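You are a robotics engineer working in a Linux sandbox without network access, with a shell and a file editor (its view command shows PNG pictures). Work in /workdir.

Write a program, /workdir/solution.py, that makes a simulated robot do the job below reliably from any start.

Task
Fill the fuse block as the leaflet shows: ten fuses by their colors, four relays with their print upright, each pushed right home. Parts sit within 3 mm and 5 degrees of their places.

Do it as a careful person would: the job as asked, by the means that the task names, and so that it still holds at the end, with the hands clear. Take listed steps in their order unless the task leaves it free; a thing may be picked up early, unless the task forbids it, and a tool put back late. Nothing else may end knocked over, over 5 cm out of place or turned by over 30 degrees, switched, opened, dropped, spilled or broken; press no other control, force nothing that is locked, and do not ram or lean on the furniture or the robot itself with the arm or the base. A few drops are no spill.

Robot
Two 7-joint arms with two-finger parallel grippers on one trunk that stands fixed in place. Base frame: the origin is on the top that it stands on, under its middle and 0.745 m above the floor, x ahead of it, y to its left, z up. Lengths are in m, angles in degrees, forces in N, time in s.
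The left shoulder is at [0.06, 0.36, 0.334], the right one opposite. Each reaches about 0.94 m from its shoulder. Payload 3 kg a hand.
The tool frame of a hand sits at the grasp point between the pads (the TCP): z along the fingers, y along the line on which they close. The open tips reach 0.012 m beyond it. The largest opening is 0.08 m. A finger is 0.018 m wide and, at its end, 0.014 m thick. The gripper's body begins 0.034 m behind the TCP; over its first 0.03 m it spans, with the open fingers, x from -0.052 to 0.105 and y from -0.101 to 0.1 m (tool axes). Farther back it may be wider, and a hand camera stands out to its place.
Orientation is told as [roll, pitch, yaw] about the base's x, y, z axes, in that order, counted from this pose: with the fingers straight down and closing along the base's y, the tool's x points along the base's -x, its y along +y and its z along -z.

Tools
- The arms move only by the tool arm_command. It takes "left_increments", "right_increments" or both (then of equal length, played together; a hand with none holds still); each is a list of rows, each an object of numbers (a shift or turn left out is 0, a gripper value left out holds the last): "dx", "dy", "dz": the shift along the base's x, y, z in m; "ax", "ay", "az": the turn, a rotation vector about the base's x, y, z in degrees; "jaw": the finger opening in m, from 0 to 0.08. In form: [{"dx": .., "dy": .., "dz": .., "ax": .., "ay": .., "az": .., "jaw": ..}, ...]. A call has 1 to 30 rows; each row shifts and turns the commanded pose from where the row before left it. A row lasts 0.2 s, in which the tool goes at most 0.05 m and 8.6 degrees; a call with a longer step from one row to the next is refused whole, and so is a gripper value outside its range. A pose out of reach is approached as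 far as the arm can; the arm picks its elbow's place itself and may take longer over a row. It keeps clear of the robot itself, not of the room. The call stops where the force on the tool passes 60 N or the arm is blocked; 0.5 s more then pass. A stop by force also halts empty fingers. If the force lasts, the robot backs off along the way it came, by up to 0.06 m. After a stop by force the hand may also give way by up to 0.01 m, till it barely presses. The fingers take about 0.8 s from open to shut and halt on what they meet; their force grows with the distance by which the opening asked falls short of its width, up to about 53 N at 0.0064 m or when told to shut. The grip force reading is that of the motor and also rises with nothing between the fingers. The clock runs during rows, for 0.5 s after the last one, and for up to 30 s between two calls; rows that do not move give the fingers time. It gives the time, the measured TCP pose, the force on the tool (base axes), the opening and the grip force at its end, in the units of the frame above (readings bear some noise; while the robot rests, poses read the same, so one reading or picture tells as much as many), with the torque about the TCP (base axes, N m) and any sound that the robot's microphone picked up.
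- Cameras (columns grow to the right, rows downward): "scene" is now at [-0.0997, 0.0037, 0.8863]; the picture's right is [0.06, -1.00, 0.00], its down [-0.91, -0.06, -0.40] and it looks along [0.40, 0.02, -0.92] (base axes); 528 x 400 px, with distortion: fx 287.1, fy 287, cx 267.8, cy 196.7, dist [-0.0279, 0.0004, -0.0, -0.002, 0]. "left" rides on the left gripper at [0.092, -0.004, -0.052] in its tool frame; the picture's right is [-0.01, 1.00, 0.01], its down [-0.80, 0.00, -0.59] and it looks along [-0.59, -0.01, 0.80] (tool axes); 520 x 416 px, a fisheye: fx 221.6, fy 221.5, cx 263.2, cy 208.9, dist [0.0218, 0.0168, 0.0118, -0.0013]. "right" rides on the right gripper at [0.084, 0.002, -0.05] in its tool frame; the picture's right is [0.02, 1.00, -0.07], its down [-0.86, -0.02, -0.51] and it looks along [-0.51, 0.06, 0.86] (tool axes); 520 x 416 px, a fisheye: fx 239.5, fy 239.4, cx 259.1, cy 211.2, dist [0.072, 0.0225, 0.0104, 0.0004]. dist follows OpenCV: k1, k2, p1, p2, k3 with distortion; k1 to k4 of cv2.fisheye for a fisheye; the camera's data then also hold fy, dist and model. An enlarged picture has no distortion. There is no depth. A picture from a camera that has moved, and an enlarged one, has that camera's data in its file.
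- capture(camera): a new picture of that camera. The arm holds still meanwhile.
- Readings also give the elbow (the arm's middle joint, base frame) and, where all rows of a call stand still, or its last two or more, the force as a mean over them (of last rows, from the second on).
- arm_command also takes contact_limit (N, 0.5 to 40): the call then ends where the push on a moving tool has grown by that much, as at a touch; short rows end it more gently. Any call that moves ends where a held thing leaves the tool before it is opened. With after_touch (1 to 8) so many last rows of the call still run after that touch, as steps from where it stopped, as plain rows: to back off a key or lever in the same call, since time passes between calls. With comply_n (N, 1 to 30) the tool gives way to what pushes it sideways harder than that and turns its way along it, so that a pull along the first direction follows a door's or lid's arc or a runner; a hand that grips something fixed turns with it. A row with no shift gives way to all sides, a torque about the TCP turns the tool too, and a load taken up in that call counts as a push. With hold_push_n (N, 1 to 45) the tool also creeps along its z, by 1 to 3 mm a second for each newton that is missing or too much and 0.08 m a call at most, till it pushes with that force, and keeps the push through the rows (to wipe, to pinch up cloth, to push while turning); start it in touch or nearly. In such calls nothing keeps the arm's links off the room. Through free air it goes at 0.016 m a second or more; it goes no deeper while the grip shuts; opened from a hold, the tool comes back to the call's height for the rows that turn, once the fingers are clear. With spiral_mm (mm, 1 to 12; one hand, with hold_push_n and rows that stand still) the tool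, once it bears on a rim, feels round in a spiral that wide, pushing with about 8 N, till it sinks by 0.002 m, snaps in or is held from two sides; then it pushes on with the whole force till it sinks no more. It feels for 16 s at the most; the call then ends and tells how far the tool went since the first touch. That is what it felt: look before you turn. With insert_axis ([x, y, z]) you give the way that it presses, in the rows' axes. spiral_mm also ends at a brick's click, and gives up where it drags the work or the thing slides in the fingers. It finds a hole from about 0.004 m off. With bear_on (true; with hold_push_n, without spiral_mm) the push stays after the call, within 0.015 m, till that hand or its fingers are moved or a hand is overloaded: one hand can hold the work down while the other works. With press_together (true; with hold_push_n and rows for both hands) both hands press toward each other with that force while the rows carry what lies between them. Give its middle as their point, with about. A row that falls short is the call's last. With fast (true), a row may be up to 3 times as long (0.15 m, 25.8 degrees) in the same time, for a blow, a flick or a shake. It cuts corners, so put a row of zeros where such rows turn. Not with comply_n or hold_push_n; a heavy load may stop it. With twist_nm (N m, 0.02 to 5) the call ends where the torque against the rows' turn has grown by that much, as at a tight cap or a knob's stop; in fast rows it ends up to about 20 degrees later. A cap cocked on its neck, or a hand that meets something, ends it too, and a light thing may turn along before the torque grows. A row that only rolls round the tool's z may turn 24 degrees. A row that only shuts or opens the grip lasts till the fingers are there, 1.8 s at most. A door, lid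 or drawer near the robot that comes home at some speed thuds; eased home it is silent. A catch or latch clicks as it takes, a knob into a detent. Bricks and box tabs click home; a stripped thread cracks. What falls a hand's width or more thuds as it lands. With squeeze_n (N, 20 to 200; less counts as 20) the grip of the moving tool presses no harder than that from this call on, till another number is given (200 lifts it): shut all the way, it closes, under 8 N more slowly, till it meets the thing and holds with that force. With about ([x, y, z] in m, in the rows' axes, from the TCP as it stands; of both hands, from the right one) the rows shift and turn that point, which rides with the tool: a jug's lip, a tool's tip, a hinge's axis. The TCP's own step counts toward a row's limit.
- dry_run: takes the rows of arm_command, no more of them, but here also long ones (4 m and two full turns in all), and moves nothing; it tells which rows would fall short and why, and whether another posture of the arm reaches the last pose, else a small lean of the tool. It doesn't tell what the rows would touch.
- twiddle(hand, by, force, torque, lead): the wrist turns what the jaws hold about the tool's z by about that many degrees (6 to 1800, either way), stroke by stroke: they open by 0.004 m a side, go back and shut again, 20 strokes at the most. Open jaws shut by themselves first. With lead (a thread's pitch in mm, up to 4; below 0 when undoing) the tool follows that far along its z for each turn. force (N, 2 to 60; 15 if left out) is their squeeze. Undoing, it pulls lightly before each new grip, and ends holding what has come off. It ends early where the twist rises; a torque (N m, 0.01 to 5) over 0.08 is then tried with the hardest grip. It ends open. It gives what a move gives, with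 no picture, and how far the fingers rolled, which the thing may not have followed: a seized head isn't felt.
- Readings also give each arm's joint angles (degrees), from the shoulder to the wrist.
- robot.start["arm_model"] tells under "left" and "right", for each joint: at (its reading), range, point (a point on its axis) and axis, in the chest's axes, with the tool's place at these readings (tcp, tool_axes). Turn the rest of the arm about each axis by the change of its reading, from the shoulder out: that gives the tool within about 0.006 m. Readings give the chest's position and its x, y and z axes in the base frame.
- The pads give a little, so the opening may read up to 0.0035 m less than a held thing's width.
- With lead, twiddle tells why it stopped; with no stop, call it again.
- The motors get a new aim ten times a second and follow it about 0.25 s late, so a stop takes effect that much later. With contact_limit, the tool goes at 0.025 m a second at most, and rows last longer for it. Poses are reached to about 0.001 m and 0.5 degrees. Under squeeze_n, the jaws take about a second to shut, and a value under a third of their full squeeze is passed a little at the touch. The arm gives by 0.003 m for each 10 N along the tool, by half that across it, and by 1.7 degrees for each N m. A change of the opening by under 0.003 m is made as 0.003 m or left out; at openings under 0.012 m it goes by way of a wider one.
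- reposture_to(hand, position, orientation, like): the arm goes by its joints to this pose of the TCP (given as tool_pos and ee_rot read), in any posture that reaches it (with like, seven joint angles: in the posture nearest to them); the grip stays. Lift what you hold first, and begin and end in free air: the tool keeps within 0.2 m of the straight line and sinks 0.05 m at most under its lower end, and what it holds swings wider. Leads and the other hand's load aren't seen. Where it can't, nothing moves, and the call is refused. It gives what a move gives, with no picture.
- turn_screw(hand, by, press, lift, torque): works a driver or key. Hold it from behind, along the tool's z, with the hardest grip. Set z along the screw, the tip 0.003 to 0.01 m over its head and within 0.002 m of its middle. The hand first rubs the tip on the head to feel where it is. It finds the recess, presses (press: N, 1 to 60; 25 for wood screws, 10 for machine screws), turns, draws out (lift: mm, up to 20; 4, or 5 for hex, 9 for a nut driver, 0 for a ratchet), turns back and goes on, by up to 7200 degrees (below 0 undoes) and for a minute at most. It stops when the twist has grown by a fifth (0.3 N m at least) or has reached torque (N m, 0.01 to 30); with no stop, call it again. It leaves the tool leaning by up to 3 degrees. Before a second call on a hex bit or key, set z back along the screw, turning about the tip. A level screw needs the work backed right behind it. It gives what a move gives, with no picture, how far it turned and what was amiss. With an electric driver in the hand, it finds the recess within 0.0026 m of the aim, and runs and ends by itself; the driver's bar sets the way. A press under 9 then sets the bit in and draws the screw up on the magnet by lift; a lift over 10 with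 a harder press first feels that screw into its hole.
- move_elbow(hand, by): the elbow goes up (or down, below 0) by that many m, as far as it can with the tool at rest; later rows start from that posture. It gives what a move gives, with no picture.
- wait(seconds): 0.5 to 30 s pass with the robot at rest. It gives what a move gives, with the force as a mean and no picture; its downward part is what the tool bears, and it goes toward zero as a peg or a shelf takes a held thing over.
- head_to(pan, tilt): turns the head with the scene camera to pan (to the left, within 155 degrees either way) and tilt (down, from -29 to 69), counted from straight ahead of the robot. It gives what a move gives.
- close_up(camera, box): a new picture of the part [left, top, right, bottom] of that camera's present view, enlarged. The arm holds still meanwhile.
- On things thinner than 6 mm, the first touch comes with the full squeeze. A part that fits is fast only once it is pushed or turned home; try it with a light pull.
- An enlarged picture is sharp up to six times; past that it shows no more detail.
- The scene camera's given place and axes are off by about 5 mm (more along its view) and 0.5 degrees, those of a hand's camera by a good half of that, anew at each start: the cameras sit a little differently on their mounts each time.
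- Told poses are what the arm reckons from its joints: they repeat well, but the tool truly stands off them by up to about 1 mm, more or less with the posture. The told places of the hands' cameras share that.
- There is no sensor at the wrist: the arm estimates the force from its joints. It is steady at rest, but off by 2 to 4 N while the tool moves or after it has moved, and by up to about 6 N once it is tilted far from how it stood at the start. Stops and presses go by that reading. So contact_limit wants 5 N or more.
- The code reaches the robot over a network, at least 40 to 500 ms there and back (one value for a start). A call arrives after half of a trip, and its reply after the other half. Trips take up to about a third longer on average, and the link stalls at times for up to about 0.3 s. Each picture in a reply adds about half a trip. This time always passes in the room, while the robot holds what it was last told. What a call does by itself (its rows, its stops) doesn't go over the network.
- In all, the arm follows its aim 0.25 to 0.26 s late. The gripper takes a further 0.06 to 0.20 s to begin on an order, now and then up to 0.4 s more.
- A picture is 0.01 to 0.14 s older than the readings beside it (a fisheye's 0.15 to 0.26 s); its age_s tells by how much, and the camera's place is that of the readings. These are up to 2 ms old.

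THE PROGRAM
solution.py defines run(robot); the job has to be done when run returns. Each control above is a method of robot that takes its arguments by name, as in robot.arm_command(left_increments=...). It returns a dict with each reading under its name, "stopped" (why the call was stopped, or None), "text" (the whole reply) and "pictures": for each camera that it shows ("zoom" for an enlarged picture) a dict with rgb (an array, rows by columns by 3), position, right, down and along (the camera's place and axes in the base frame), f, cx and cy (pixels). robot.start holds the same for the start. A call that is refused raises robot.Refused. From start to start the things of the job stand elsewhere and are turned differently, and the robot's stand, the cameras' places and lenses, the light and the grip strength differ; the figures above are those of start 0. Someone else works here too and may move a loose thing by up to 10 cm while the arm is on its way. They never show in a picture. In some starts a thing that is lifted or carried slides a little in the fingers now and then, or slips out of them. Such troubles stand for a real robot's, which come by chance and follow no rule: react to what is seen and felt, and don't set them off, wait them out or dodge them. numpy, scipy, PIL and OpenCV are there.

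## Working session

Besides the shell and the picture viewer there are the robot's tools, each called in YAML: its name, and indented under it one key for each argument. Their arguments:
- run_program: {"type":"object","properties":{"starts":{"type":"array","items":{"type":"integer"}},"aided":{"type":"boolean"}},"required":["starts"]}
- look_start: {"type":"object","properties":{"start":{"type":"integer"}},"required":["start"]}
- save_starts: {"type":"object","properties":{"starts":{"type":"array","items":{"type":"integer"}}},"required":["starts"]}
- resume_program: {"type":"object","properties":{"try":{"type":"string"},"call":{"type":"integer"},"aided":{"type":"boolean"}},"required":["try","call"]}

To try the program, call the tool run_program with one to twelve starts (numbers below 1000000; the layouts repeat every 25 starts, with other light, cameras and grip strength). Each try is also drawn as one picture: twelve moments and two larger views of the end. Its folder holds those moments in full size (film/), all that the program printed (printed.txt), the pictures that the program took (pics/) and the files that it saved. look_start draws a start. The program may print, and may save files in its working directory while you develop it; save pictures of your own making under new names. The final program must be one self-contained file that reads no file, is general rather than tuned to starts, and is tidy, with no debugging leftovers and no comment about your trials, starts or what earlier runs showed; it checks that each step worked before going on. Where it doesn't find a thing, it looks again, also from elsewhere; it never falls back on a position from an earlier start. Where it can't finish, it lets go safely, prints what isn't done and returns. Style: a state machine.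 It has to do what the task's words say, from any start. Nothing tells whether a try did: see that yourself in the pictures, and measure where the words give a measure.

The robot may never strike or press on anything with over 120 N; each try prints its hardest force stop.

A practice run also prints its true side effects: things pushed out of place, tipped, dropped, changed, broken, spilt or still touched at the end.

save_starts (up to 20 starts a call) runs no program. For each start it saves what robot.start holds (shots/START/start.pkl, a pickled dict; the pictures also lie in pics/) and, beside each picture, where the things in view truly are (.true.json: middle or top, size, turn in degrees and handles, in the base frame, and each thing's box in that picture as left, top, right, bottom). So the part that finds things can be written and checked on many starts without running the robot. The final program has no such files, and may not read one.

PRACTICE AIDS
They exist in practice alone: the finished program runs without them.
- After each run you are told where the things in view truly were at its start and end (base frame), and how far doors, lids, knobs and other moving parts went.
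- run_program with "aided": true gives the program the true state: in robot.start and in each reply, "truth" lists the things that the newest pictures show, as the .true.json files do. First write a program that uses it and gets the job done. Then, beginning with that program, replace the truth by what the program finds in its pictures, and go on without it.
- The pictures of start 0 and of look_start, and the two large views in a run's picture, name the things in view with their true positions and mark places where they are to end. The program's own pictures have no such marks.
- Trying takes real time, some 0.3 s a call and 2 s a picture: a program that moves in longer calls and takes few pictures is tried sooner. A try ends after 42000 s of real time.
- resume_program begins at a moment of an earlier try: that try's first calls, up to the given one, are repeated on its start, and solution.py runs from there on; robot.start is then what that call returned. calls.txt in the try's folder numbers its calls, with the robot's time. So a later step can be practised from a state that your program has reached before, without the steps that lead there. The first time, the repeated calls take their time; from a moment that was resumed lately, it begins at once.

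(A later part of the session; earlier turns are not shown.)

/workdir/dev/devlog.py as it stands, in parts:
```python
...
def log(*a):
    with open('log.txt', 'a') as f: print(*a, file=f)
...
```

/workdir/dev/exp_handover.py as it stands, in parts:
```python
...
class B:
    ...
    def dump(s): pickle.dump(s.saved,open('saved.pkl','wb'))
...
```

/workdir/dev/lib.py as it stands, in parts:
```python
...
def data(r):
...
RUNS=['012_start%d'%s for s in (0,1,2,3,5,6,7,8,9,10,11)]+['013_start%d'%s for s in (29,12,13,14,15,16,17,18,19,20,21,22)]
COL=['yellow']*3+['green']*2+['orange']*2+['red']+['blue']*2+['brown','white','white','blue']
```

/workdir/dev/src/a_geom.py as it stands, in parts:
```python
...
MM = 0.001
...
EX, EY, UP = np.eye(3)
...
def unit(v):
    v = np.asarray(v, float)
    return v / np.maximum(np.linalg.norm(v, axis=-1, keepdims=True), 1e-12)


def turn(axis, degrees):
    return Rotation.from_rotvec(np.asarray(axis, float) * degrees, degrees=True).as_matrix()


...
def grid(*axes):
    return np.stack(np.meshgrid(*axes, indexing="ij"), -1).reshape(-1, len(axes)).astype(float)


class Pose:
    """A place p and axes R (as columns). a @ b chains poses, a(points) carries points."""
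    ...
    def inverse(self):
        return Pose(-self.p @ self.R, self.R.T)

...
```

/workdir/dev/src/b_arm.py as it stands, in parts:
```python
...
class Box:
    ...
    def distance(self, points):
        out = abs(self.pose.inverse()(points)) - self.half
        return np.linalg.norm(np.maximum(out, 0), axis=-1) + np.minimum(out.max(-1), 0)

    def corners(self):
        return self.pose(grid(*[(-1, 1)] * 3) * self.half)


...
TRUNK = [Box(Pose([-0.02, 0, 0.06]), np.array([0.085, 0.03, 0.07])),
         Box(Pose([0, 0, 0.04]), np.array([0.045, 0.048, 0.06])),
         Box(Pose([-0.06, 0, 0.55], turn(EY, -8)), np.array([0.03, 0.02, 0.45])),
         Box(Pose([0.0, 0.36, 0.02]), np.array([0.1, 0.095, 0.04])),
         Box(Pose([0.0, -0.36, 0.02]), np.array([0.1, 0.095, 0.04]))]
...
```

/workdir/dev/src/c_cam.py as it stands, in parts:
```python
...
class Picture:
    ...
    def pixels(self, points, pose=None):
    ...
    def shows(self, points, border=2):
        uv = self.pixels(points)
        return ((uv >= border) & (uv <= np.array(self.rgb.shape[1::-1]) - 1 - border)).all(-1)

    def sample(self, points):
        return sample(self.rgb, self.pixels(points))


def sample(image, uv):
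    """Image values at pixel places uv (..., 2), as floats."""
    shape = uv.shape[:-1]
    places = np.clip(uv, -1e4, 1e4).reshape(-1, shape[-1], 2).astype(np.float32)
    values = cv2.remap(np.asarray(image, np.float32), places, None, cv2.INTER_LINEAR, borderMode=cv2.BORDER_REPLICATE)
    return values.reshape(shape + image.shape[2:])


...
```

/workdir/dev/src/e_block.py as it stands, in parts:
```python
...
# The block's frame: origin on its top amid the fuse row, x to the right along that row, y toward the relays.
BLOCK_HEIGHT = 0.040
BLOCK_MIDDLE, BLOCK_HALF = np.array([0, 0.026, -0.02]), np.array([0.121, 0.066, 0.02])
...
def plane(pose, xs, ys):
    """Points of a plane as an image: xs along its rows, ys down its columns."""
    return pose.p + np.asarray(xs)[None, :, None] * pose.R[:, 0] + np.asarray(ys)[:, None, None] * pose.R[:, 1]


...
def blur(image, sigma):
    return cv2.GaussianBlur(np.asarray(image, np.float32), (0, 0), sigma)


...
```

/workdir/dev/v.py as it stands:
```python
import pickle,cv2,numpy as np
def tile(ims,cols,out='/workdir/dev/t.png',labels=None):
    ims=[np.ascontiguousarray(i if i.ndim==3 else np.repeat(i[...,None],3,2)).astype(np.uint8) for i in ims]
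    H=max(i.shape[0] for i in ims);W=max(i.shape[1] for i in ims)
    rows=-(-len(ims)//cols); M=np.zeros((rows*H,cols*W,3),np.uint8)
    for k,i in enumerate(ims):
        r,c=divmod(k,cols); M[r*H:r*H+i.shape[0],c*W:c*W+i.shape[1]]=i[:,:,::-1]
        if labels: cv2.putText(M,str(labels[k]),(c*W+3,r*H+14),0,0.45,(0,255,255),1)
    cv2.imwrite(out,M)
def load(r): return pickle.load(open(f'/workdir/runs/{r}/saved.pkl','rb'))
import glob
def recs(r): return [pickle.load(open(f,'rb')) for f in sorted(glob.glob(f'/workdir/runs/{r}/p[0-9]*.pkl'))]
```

```bash
cd /workdir/dev; sed -i 's/^BLOCK_HEIGHT = 0.040/BLOCK_HEIGHT = 0.0403/' src/e_block.py; cat > t3.py <<'E'
from lib import *
D=[]
for r in RUNS:
    w=data(r); b=w['blk']
    for n in w['marks']['survey']:
        p=w['P'][n]
        if p.k is not None: continue
        im=blur(p.rgb,1.5)
        for t,c in zip(w['parts'],COL): pass
        for t in w['parts']:
            x=np.array(t['centre'])
            if t['tilt']<45: x=x+UP*0.008+(turn(UP,t['yaw'])@EX)*0.008
            if p.shows(x,15) and p.pixels(x)[1]<480: D.append((r,n,p.rec['hand'],tuple(t['centre']),t['name'],sample(im,p.pixels(x[None,None]))[0,0]))
        g=np.c_[grid(np.arange(0.15,0.43,0.02),np.arange(-0.35,0.3,0.02)),np.full(14*33,b.table)][:, :3]; g=g[p.shows(g)]
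        if len(g)>50:
            c=sample(im,p.pixels(g)[None])[0]; l=np.log(c+8); k=(l[:,0]-l[:,2]>0.25)
            if k.sum()>20:
                for v in c[k][::25]: D.append((r,n,p.rec['hand'],None,'wood',v))
pickle.dump(D,open('col.pkl','wb'))
import json
names={}
for r in RUNS:
    w=pickle.load(open(f'../runs/{r}/world.pkl','rb')); 
    # truth order from the lists
    before=set()
    for rec in recs(r):
        l=[tuple(t['centre']) for t in rec['truth'] or [] if t['name'].split()[-1] in('fuse','relay')]
        before|={(a,b) for i,a in enumerate(l) for b in l[i+1:]}
    st=pickle.load(open(f'../runs/{r}/start.pkl','rb'))
    l=[tuple(t['centre']) for t in st['truth'] if t['name'].split()[-1] in('fuse','relay')]; before|={(a,b) for i,a in enumerate(l) for b in l[i+1:]}
    for _ in range(4): before|={(a,d) for a,b in before for c,d in before if b==c}
    cs=[tuple(t['centre']) for t in w['parts']]
    rank=[sum((a,c) in before for a in cs) for c in cs]
    assert sorted(rank)==list(range(14)),(r,rank)
    for t,k in zip(w['parts'],rank): t['colour']=COL[k]; names[r,tuple(t['centre'])]=COL[k]
    pickle.dump(w,open(f'../runs/{r}/world.pkl','wb'))
C=dict(yellow=(230,200,0),green=(0,160,0),orange=(255,120,0),red=(255,0,0),blue=(0,0,255),brown=(110,50,20),white=(150,150,150),wood=(255,0,255))
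A=np.full((800,800,3),255,np.uint8);B=A.copy()
for k in np.arange(-2,3,.5):
    for I in (A,B): cv2.line(I,(int(300+k*200),0),(int(300+k*200),799),(220,)*3); cv2.line(I,(0,int(550-k*200)),(799,int(550-k*200)),(220,)*3)
for r,n,h,c,name,v in D:
    k=names.get((r,c),'wood'); l=np.log(v+8)
    cv2.circle(A,(int(300+200*(l[0]-l[1])),int(550-200*(l[1]-l[2]))),1,C[k],-1)
    cv2.circle(B,(int(300+200*(l[0]-l[2])),int(750-2.5*v.max())),1,C[k],-1)
tile([A,B],2)
E
python3 t3.py
```

```text
Traceback (most recent call last):
  File "/workdir/dev/t3.py", line 14, in <module>
    g=np.c_[grid(np.arange(0.15,0.43,0.02),np.arange(-0.35,0.3,0.02)),np.full(14*33,b.table)][:, :3]; g=g[p.shows(g)]
      ~~~~~^^^^^^^^^^^^^^^^^^^^^^^^^^^^^^^^^^^^^^^^^^^^^^^^^^^^^^^^^^^^^^^^^^^^^^^^^^^^^^^^^^
ValueError: all the input array dimensions except for the concatenation axis must match exactly, but along dimension 0, the array at index 0 has size 495 and the array at index 1 has size 462
```

View /workdir/dev/t.png

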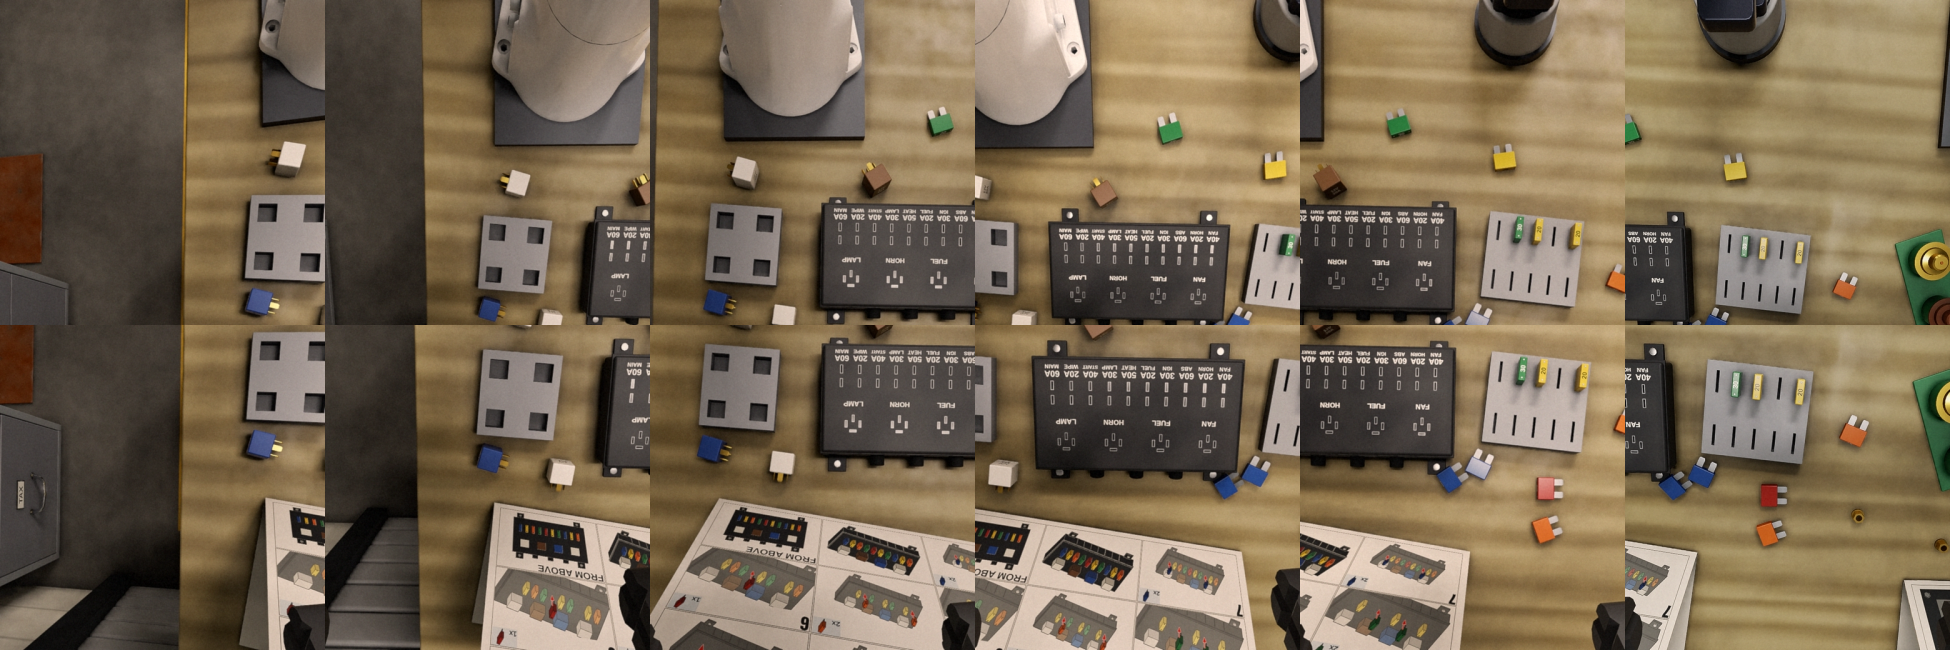

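```bash
cd /workdir/dev; sed -i 's/g=np.c_\[grid(np.arange(0.15,0.43,0.02),np.arange(-0.35,0.3,0.02)),np.full(14\*33,b.table)\]\[:, :3\]/g=grid(np.arange(0.15,0.43,0.02),np.arange(-0.35,0.3,0.02),[b.table])/' t3.py; rm t.png; python3 t3.py
```

```text
(no output)
```

View /workdir/dev/t.png

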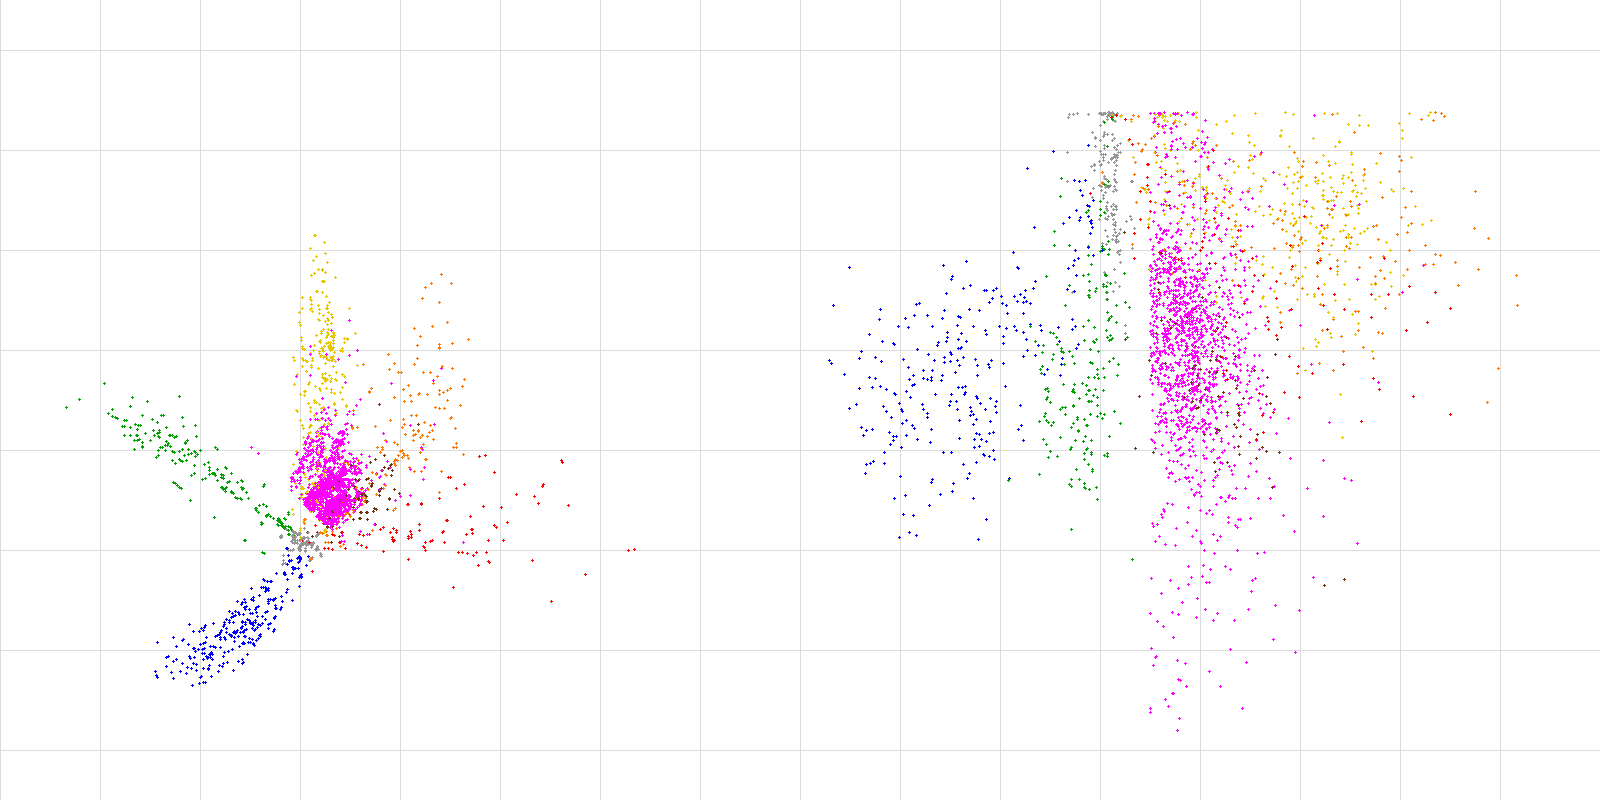

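```bash
cd /workdir/dev; python3 - <<'E'
s=open('src/b_arm.py').read()
s=s.replace('''    def corners(self):''','''    def hides(self, points, eye):
        """Whether the box lies between each point and the eye."""
        start = self.pose.inverse()(points)
        ray = self.pose.inverse()(eye) - start + 1e-12
        ends = np.array([(-self.half - start) / ray, (self.half - start) / ray])
        return np.maximum(ends.min(0).max(-1), 0) < np.minimum(ends.max(0).min(-1), 1)

    def corners(self):''')
open('src/b_arm.py','w').write(s)
E
cat > src/f_parts.py <<'E'


# ---------------------------------------------------------------- the parts

class Shape:
    """A kind of part. Its frame: origin amid the body, z away from the pins, axes as the block's when seated."""

    def __init__(self, name, half, pins, pin_length, scale):
        self.name = name
        self.half = np.array(half) * MM * scale
        self.pin_length = pin_length * MM * scale
        self.pin_half = abs(np.array(pins)).max((0, 1)) * MM * scale + 0.4 * MM
        lines = []
        for axis, signs in itertools.product(range(3), grid((-1, 1), (-1, 1))):
            lines.append([np.insert(signs, axis, end) * self.half for end in (-1, 1)])
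        root, tip = -self.half[2], -self.half[2] - self.pin_length
        for a, b in np.array(pins) * MM * scale:
            lines += [[[*end, root], [*end, tip + 1.5 * MM]] for end in (a, b)]
            lines.append([[*(a + share * (b - a)), tip] for share in (0.2, 0.8)])
        marks = []
        for index, (a, b) in enumerate(np.array(lines)):
            count = max(2, round(np.linalg.norm(b - a) / (3.5 * MM)))
            marks += [(a + (b - a) * (i + 0.7) / (count + 0.4), unit(b - a), index) for i in range(count)]
        self.points, self.along, self.line = (np.array(column) for column in zip(*marks))
        self.on_body = self.line < 12

    def weights(self, pose, eye, screens):
        """How much each point of the edges counts from eye: nothing if hidden, less inside the silhouette."""
        seen = ~Box(pose, self.half - 0.1 * MM).hides(pose(self.points), eye)
        for box in screens:
            seen &= ~box.hides(pose(self.points), eye)
        facing = (abs(self.points) > self.half - 1e-6) & ((pose.inverse()(eye) - self.points) * self.points > 0)
        return seen * np.where(self.on_body, np.array([0, 1, 0.4, 0.4])[facing.sum(1)], 0.6)


def fuse_shape(scale):
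    return Shape("fuse", (4.45, 14.6, 10.8), [[(0, y - 4), (0, y + 4)] for y in (-8.2, 8.2)], 12.7, scale)


def relay_shape(scale):
    pins = [[(x, y - 3.15), (x, y + 3.15)] for x, y in ((-8.4, 0), (8.4, 0), (0, -6.4))] + [[(-3.15, 8.6), (3.15, 8.6)]]
    return Shape("relay", (14, 14, 12.75), pins, 11.5, scale)


def edge_field(image, noise=None):
    """Edges as vectors of twice their normal's angle, of length about 1 on any clear edge."""
    logs = np.log(blur(image, 0.8) + 12)
    light = logs.mean(-1, keepdims=True)
    logs = light + 2 * blur(logs - light, 0.7)
    gx, gy = (cv2.Sobel(logs, cv2.CV_32F, dx, 1 - dx, scale=1 / 8) for dx in (1, 0))
    xx, yy, xy = (np.einsum("ijc,ijc->ij", a, b) for a, b in ((gx, gx), (gy, gy), (gx, gy)))
    power = xx + yy
    floor = 6 * np.percentile(power[::3, ::3], 40) + 0.012 ** 2
    return np.dstack([xx - yy, 2 * xy]) / (cv2.dilate(power, np.ones((3, 3))) + floor)[..., None]


class Fitter:
    """Fits a part's edges to those in pictures of a place."""
    BLURS = (1.6 * MM, 0.8 * MM, 0.35 * MM)

    def __init__(self, pictures, centre, reach=0.045, screens=()):
        self.screens, self.views = screens, []
        self.random = np.random.default_rng(0)
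        for picture in pictures:
            if not picture.shows(centre, 12):
                continue
            pose = picture.pose
            uv = picture.pixels(centre + reach * np.vstack([pose.R.T, -pose.R.T]))
            low = np.maximum(uv.min(0), 0).astype(int)
            high = uv.max(0).astype(int)
            edges = edge_field(picture.rgb[low[1]:high[1], low[0]:high[0]])
            sigmas = np.array(self.BLURS) * np.ptp(uv, axis=0).mean() / (2 * reach)
            self.views.append((picture, pose, low, [blur(edges, s) * np.hypot(1, s / 1.4) for s in sigmas]))

    def support(self, shape, p, R, level):
        """For poses (p, R): how well each point of the edges lies on an edge, by view, pose and point."""
        points = shape.points @ R.transpose(0, 2, 1) + p[:, None]
        ahead = points + MM * shape.along @ R.transpose(0, 2, 1)
        out = []
        for picture, pose, low, fields in self.views:
            uv = picture.pixels(points, pose)
            dx, dy = np.moveaxis(picture.pixels(ahead, pose) - uv, -1, 0)
            edge = sample(fields[level], uv - low)
            out.append((edge[..., 0] * (dy * dy - dx * dx) - edge[..., 1] * 2 * dx * dy) / (dx * dx + dy * dy + 1e-9))
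        return np.clip(out, -0.2, 1.2)

    def weights(self, shape, pose):
        points, out = pose(shape.points), []
        for picture, eye, _, _ in self.views:
            length = np.linalg.norm(np.cross(unit(points - eye.p), shape.along @ pose.R.T), axis=1)
            out.append(shape.weights(pose, eye.p, self.screens) * length * picture.shows(points))
        return np.array(out)

    def score(self, shape, pose, which=slice(None)):
        weights = self.weights(shape, pose)[:, which]
        return (self.support(shape, pose.p[None], pose.R[None], -1)[:, 0, which] * weights).sum() / (weights.sum() + 1)

    def fit(self, shape, pose, spread, axes=np.eye(3), levels=(0, 0, 1, 1, 2, 2, 2), count=120):
        """Search round pose by spread (three shifts in mm, three turns in degrees, along axes) for the best fit."""
        mean, scatter = np.zeros(6), np.diag(np.array(spread, float))
        best = pose
        for level in levels:
            tries = mean + self.random.normal(size=(count, len(scatter))) @ scatter
            tries[0] = mean
            p, R = pose.p + tries[:, :3] * MM @ axes.T, turn(tries[:, 3:] @ axes.T, 1) @ pose.R
            scores = np.einsum("vnk,vk->n", self.support(shape, p, R, level), self.weights(shape, best))
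            elite = tries[np.argsort(-scores)[:count // 8]]
            scatter = (elite - (mean + elite.mean(0)) / 2) * 1.1 / np.sqrt(len(elite))
            mean = np.average(elite, 0, np.arange(len(elite), 0, -1))
            best = Pose(pose.p + axes @ mean[:3] * MM, turn(axes @ mean[3:], 1) @ pose.R)
        return best


def find_tops(pictures, low, high, height, halves):
    """Level rectangles at a height, between the corners low and high: (score, x, y, yaw) for each likely one."""
    step, rim = 1.25 * MM, 18
    xs, ys = np.arange(low[0] - rim * step, high[0] + rim * step, step), np.arange(low[1] - rim * step, high[1] + rim * step, step)
    total, views = np.zeros((len(ys), len(xs), 2), np.float32), np.zeros((len(ys), len(xs), 1), np.float32)
    points = plane(Pose([0, 0, height]), xs, ys)
    for picture in pictures:
        rows, cols = np.nonzero(picture.shows(points[::8, ::8]))
        if len(rows) > 9:
            part = np.s_[max(8 * rows.min() - 8, 0):8 * rows.max() + 8, max(8 * cols.min() - 8, 0):8 * cols.max() + 8]
            seen = picture.shows(points[part], 4)[..., None]
            total[part] += edge_field(sample(blur(picture.rgb, 0.6), picture.pixels(points[part]))) * seen
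            views[part] += seen
    edges = total / (views + 0.3)
    size = np.array(views.shape[:2]) - 2 * rim
    yaws = np.arange(0, 180, 7.5)
    scores = np.empty((len(yaws), *size), np.float32)
    for index, yaw in enumerate(yaws):
        across = edges @ turn(UP, 2 * yaw)[:2, 0].astype(np.float32)
        sides = np.zeros((4, *size), np.float32)
        for side, (axis, sign) in zip(sides, itertools.product((0, 1), (-1, 1))):
            for share in np.linspace(-0.75, 0.75, 6):
                col, row = np.rint(turn(UP, yaw)[:2, :2] @ (np.roll([sign, share], axis) * halves) / step).astype(int) + rim
                side += across[row:row + size[0], col:col + size[1]]
            side *= (1 - 2 * axis) / 6
        scores[index] = (sides.mean(0) + sides.min(0)) / 2
    best = scores.max(0)
    rows, cols = np.nonzero((best >= cv2.dilate(best, np.ones((9, 9)))) & (best > 0.25))
    return [(best[r, c], xs[c + rim], ys[r + rim], yaws[scores[:, r, c].argmax()]) for r, c in zip(rows, cols)]
E
cat > t4.py <<'E'
from lib import *
LIE=turn(EY,90)
def cands(w):
    b=w['blk']; F,Rl=fuse_shape(b.scale),relay_shape(b.scale)
    ps=[w['P'][n] for n in w['marks']['survey'] if w['P'][n].k is None]
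    low=[0.03,b.pose.p[1]-0.45]; high=[0.6,b.pose.p[1]+0.55]; out=[]
    for sh,R,top in ((F,LIE,8.9),(F,np.eye(3),39.6),(Rl,LIE,28),(Rl,np.eye(3),45)):
        half=abs(R)@sh.half; z=b.table+top*MM*b.scale
        for sc,x,y,yaw in find_tops(ps,low,high,z,half[:2]-0.2*MM):
            pose=Pose([x,y,z-half[2]],turn(UP,yaw)@R)
            if min(bx.distance(pose.p) for bx in [b.box]+TRUNK+[s.box for s in w['shs']])>0: out.append((sc,sh,pose,top))
    return ps,sorted(out,key=lambda c:-c[0])
if __name__=='__main__':
  for r in RUNS[int(sys.argv[1])::2]:
    w=data(r); t=time.time(); ps,C=cands(w); dt=time.time()-t
    tr=[]
    for t in w['parts']:
        m=[c[0] for c in C if c[1].name==t['name'].split()[-1] and np.linalg.norm(c[2].p-t['centre'])<0.011]
        tr.append(max(m,default=0))
    fp=[(round(c[0],2),c[3]) for c in C if min(np.linalg.norm(c[2].p-t['centre']) for t in w['parts'])>0.025]
    print(r[9:],'%.1fs'%dt,(np.array(tr)*100).astype(int),len(fp),' '.join('%.2f/%d'%f for f in fp[:4]))
E
python3 t4.py 0 > o1 & python3 t4.py 1 > o2; wait; cat o1 o2
```

```text
0 1.2s [46 39 38 30 38 37 30 39 44 40 36 44 42 45] 3 0.35/8 0.29/8 0.27/8
2 1.2s [53 60 58 48 49 48 45 40 37 33 34 55 45 67] 8 0.37/8 0.35/8 0.32/8 0.30/45
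5 1.1s [35 44 43 49 48 54 50 34 55 59 45 61 48 72] 8 0.32/8 0.29/39 0.28/8 0.28/8
7 1.0s [54 43 54 41 42 47 51 47 45 46 56 56 45 61] 6 0.32/8 0.30/8 0.29/8 0.29/8
9 1.1s [51 44 46 41 40 53 37 46 55 65 52 49 45 57] 8 0.38/8 0.37/8 0.35/8 0.31/8
11 1.1s [61 54 52 54 48 54 52 42 62 65 51 45 42 64] 6 0.38/8 0.38/8 0.32/8 0.30/8
12 1.1s [52 50 62 50 37 54 51 32 38 33 41 50 57 60] 1 0.25/8
14 1.1s [49 58 60 47 39 37 43 39 58 54 49 56 51 66] 2 0.29/39 0.26/45
16 1.3s [48 53 47 51 37 37 48 31 34 64 37 48 39 54] 1 0.26/8
18 1.3s [51 53 46 35 54 46 59 44 46 62 52 50 59 59] 5 0.32/8 0.31/28 0.30/8 0.30/8
20 1.4s [46 64 53 39 57 53 54 53 55 48 43 54 46 62] 10 0.36/8 0.31/8 0.29/8 0.29/28
22 1.3s [57 62 51 40 41 48 45 46 50 52 35 51 43 54] 10 0.35/8 0.33/8 0.30/8 0.29/8
1 1.2s [43 47 48 37 39 54 56 46 37 48 46 62 65 54] 3 0.26/8 0.25/45 0.25/8
3 1.2s [58 58 52 51 47 52 50 51 42 53 46 52 45 61] 9 0.34/8 0.34/8 0.33/8 0.29/8
6 1.1s [61 58 58 59 54 53 45 44 37 49 34 56 57 70] 4 0.29/8 0.28/8 0.26/8 0.25/28
8 1.0s [55 50 49 45 46 57 55 40 34 37 31 48 41 50] 6 0.34/8 0.30/39 0.27/8 0.27/8
10 1.1s [57 60 56 42 47 60 50 57 63 49 62 60 51 59] 4 0.33/8 0.32/8 0.30/8 0.26/8
29 1.1s [61 51 51 41 57 53 56 59 42 46 46 60 55 60] 8 0.33/8 0.32/8 0.31/8 0.28/8
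13 1.1s [45 58 52 36 50 46 51 43 43 53 47 62 44 64] 10 0.33/8 0.31/8 0.31/8 0.29/45
15 1.1s [53 41 42 41 29 43 60 42 53 38 45 48 42 55] 10 0.33/8 0.31/28 0.30/28 0.29/8
17 1.2s [61 61 49 48 48 53 42 45 59 63 46 65 57 66] 9 0.39/8 0.32/8 0.32/8 0.30/8
19 1.3s [62 45 50 47 40 43 49 35 52 32 44 55 46 57] 7 0.36/8 0.35/8 0.33/8 0.32/8
21 1.4s [58 48 35 45 61 59 38 58 42 38 57 44 60 45] 6 0.37/8 0.33/8 0.28/45 0.28/8
```

```bash
cd /workdir/dev; python3 - <<'E'
s=open('src/f_parts.py').read()
s=s.replace("def edge_field(image, noise=None):","def edge_field(image):")
s=s.replace('''        self.on_body = self.line < 12
''','''        self.on_body = self.line < 12
        # The turns that leave the body looking about the same, less those that leave the whole part the same.
        turns = [R for R in Rotation.create_group("O").as_matrix().round() if abs(abs(R) @ self.half - self.half).max() < 2 * MM]
        self.lookalikes = turns if name == "relay" else [R for R in turns if R[1, 1] > 0]
''')
s=s.replace('''def find_tops(''','''    def settle(self, shape, pose, spread):
        """Fit the body, then find on which side the pins are."""
        pose = self.fit(shape, pose, spread, which=shape.on_body)
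        ways = {}
        for R in shape.lookalikes:
            turned = pose @ Pose(R=R)
            side = tuple(R[:, 2])
            ways[side] = max(ways.get(side, (-1, None)), (self.score(shape, turned, 1), turned), key=lambda way: way[0])
        likely = sorted(ways.values(), key=lambda way: -way[0])[:3]
        fits = [self.fit(shape, turned, (0.8, 0.8, 0.8, 2, 2, 2), levels=(1, 1, 2, 2, 2)) for _, turned in likely]
        best = max(fits, key=lambda fit: self.score(shape, fit))
        return max((best @ Pose(R=R) for R in shape.lookalikes if R[2, 2] > 0), key=lambda fit: self.score(shape, fit))

    def tints(self, shape, pose):
        """The median colour of each face that a view shows well."""
        out = []
        for (picture, eye, _, _), axis, sign in itertools.product(self.views, range(3), (-1, 1)):
            points = pose(np.insert(grid(*[np.linspace(-0.8, 0.8, 7)] * 2), axis, sign, 1) * shape.half)
            if sign * pose.R[:, axis] @ unit(eye.p - points[24]) > 0.3:
                out.append(np.r_[np.median(picture.sample(points[None])[0], 0), sign * pose.R[2, axis]])
        return np.array(out)


def find_tops(''').replace('''        return best


    def settle''','''        return best

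    def settle''')
s=s.replace("levels=(0, 0, 1, 1, 2, 2, 2), count=120):","levels=(0, 0, 0, 1, 1, 2, 2), count=120, which=1):").replace("self.weights(shape, best))","self.weights(shape, best) * which)")
s=s.replace('''    def score(self, shape, pose, which=slice(None)):
        weights = self.weights(shape, pose)[:, which]
        return (self.support(shape, pose.p[None], pose.R[None], -1)[:, 0, which] * weights).sum() / (weights.sum() + 1)''','''    def score(self, shape, pose, level=2, which=1):
        weights = self.weights(shape, pose) * which
        return (self.support(shape, pose.p[None], pose.R[None], level)[:, 0] * weights).sum() / (weights.sum() + 1)''')
open('src/f_parts.py','w').write(s)
E
cat >> lib.py <<'E'
def draw(p,shape,pose,size=200,reach=0.033,screens=()):
    uv=p.pixels(pose.p); r=np.linalg.norm(p.pixels(pose.p+reach*p.pose.R[:,0])-uv); k=size/(2*r)
    im=cv2.warpAffine(p.rgb,np.array([[k,0,size/2-k*uv[0]],[0,k,size/2-k*uv[1]]]),(size,size))
    for u,wt in zip(p.pixels(pose(shape.points)),shape.weights(pose,p.pose.p,screens)):
        if wt>0: cv2.circle(im,tuple(int(round(v)) for v in (u-uv)*k+size/2),1,(0,255,255),-1)
    return im
def text(im,s,y=12):
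    im=np.ascontiguousarray(im); cv2.putText(im,s,(2,y),0,0.4,(0,0,0),3); cv2.putText(im,s,(2,y),0,0.4,(255,255,255),1); return im
E
cat > t5.py <<'E'
from t4 import *
res=[]
for r in RUNS[int(sys.argv[1])::2]:
    w=data(r); t0=time.time(); ps,C=cands(w); F=[]
    for sc,sh,pose,top in C:
        f=Fitter(ps,pose.p); p=f.settle(sh,pose,(1,1,2.5,4,4,4)); F.append((f.score(sh,p),sh,p,f.score(sh,p,2,~sh.on_body),f.tints(sh,p)))
    K=[]
    for c in sorted(F,key=lambda c:-c[0]):
        if all(np.linalg.norm(c[2].p-k[2].p)>0.014 for k in K): K.append(c)
    dt=time.time()-t0; tr=[]; cl=[]
    for i,t in enumerate(w['parts']):
        m=[c for c in K if c[1].name==t['name'].split()[-1] and np.linalg.norm(c[2].p-t['centre'])<0.011]
        if not m: tr.append('MISS'); continue
        sc,sh,p,ps_,tint=m[0]; err=p([0,0,-sh.pin_length/2])-t['centre']; tr.append('%d'%(100*sc)+('!' if np.linalg.norm(err)>0.004 else ''))
        f=Fitter([w['P'][n] for n in w['marks']['look'][i]],p.p)
        if not f.views: continue
        q=f.settle(sh,p,(1,1,1.5,4,4,4)); e2=q([0,0,-sh.pin_length/2])-t['centre']; s2=f.score(sh,q); cl.append('%d'%(100*s2)+('!' if np.linalg.norm(e2)>0.0025 else ''))
        res.append(dict(r=r,i=i,t=t,sc=sc,pin=ps_,err=err,e2=e2,s2=s2,pin2=f.score(sh,q,2,~sh.on_body),p=(p.p,p.R),q=(q.p,q.R),tint=tint,tint2=f.tints(sh,q),nv=len(f.views)))
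    fp=[c for c in K if min(np.linalg.norm(c[2].p-t['centre']) for t in w['parts'])>0.011]
    print(r[9:],'%.1fs'%dt,len(C),*tr,'|',*cl,'|',len(fp),' '.join('%d'%(100*f[0]) for f in fp[:3]))
pickle.dump(res,open('res%s.pkl'%sys.argv[1],'wb'))
E
export OMP_NUM_THREADS=1 OPENBLAS_NUM_THREADS=1; python3 t5.py 0 > o1 & python3 t5.py 1 > o2; wait; cat o1 o2
```

```text
0 3.9s 24 MISS 63! MISS 54! 49 52! MISS 53! 60! 56 45 59! 52! 52! | 55 56 60 58 58 57 61 55! 63 48 53 | 7 56 53 53
2 4.9s 36 63 64 63 58 56 58 59 62 55 52 44 63! 53! 75 | 78 67 76 72 69 76 74 66 74 72 58 60 54 78 | 8 45 43 42
5 5.0s 34 59 58 64 53 47 58 55 54 65 63 38 52! 60! 66 | 74 71 75 66 59 63 58 68 66 68 62 66 60 73 | 7 52 42 40
7 3.7s 31 62 54 58 55 62 55 66 59 61 63 44 68 59! 60! | 70 73 70 71 67 68 76 66 69 67 47 55 51 61 | 5 42 40 34
9 3.6s 24 58 70 74 47 65 63 63 61 64 64 49 51 56! 57! | 80 74 75 57 62 64 72 60 63 56 50 55 50 60 | 5 41 40 38
11 3.4s 25 74 66 67 53 49 58 59 58 63 65 49 56! 61! 62! | 78 79 80 61 65 70 59 69 75 74 51 48 45 51! | 5 44 42 39
12 3.3s 20 53 69 62 55 46 58 58 58 49 52 49 48! 50! 53! | 78 77 68 67 61 66 62 67 68 67 53 50 51 64 | 3 38 29 23
14 2.9s 21 66 64 75 58 59 52 53 61 68 61 49 52 54! 58! | 76 72 75 66 67 69 70 60 72 63 53 59 59 60 | 3 39 29 26
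16 2.8s 19 62 60 70 55 50 62 58 58 60 58 41! 64! 54! 58! | 76 69 79 64 61 79 72 69! 67 73 55 59 55 61 | 1 33
18 3.5s 26 67 72 64 49 58 55 58 53 55 56 65 53 62! 58! | 67 75 71 59 63 66 74 68 63 68 67 60 52 62 | 4 38 37 34
20 4.3s 28 68 57 70 57 56 61 58 64 56 59 44 56 63! 56! | 77 72 75 57 53 64 70 63 67 54 50 51 59 64 | 5 43 40 35
22 4.1s 30 58 57 56 56 59 53 57 56 59 60 35! 55 52! 60! | 70 69 69 67 69 70 70 52 62 57 56 49 55 64 | 7 39 38 38
1 3.9s 24 54 60 66 54 63 62 61 57 55 58 51 59! 54! 60! | 72 66 73 63 64 65 61 60 62 65 56 59 57 64 | 4 37 30 29
3 3.8s 24 57 64 58 60 51 60 71 62 66 56 54 51! 54 60! | 76 75 78 58 64 71 77 70 68 71 62 60 60 64 | 5 40 39 38
6 3.9s 25 61 66 72 60 59 68 56 62 50 48 43 49 66 65! | 64 71 72 56 63 74 70 63 62 56 50 59 58 59 | 4 40 40 38
8 3.5s 27 57 69 55 55 53 60 63 54 50 55 42! 52 55! 64! | 74 76 69 61 57 62 62 64 66 62 41 58 51 60 | 4 36 35 27
10 3.2s 22 60 73 70 53 44 65 64 59 59 52 60 53! 49! 57 | 81 83 83 71 64 71 70 65 73 66 61 56 46 62 | 4 40 37 36
29 4.5s 33 60 56 52 55 55 59 62 63 61 56 45! 72 60! 57! | 72 75 68 72 73 66 67 63 70 69 60 71 60 67 | 8 43 41 40
13 3.6s 27 54 59 68 57 61 56 62 58 62 66 44 60! 55! 55 | 71 66 69 65 66 67 63 65 55 70 56 55 58 61 | 6 44 44 39
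15 3.9s 29 58 71 72 39 41 74 62 54 58 42 49! 54! 54! 55! | 65 75 68! 62 62 63 66 60 59 58 53 52 48 57 | 7 36 34 34
17 4.5s 32 62 62 71 63 58 62 74 66 64 61 50 49 48 64 | 71 62 74 64 68 62 70 64 51 62 56 54 56 65 | 8 44 42 41
19 3.8s 25 61 74 73 57 52 72 66 55 64 53 41 67! 55 60 | 74 79 79 58 53 80 72 69 73 65 59 56 58 58 | 4 46 42 41
21 4.6s 33 60 72 52 55 63 63 58 61 55 41 63 50! 65 58 | 69 78 70 58 59! 70 64 62 68 62 67 47 66 65 | 4 41 39 30
```

```bash
cd /workdir/dev; cat > t6.py <<'E'
from lib import *
res=pickle.load(open('res0.pkl','rb'))+pickle.load(open('res1.pkl','rb'))
for k in ('fuse','relay'):
    e=np.array([x['e2']@x['q'][1] for x in res if k in x['t']['name']])*1000; print(k,np.median(e,0),e.std(0))
print([(x['i'],(x['err']*1000).round(),(x['e2']*1000).round()) for x in res if x['r']=='012_start0'][:5])
sel=[x for x in res if np.linalg.norm(x['e2'])>0.0025]+[x for x in res if 'relay' in x['t']['name']][3:60:8]
ims=[]
for x in sel[:12]:
    w=data(x['r']); sh=(fuse_shape if 'fuse' in x['t']['name'] else relay_shape)(w['blk'].scale); ns=w['marks']['look'][x['i']]
    ims+=[text(draw(w['P'][n],sh,Pose(*x['q']),216),'%s %d %s'%(x['r'][9:],x['i'],(x['e2']*1000).round())) for n in (ns*3)[:3]]
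tile(ims,9)
E
python3 t6.py
```

```text
fuse [ 0.046  -0.0385 -0.3834] [0.9144 0.5033 0.7834]
relay [ 0.0448 -0.5556 -0.3503] [0.5976 0.8215 1.2145]
[(1, array([-2.,  1., -9.]), array([ 0.,  1., -2.])), (3, array([-0.,  0., -6.]), array([ 0.,  0., -2.])), (4, array([ 1.,  0., -2.]), array([ 1.,  0., -2.])), (5, array([-1.,  1., -8.]), array([-0.,  0., -1.])), (7, array([-1., -0., -7.]), array([-0.,  0., -2.]))]
```

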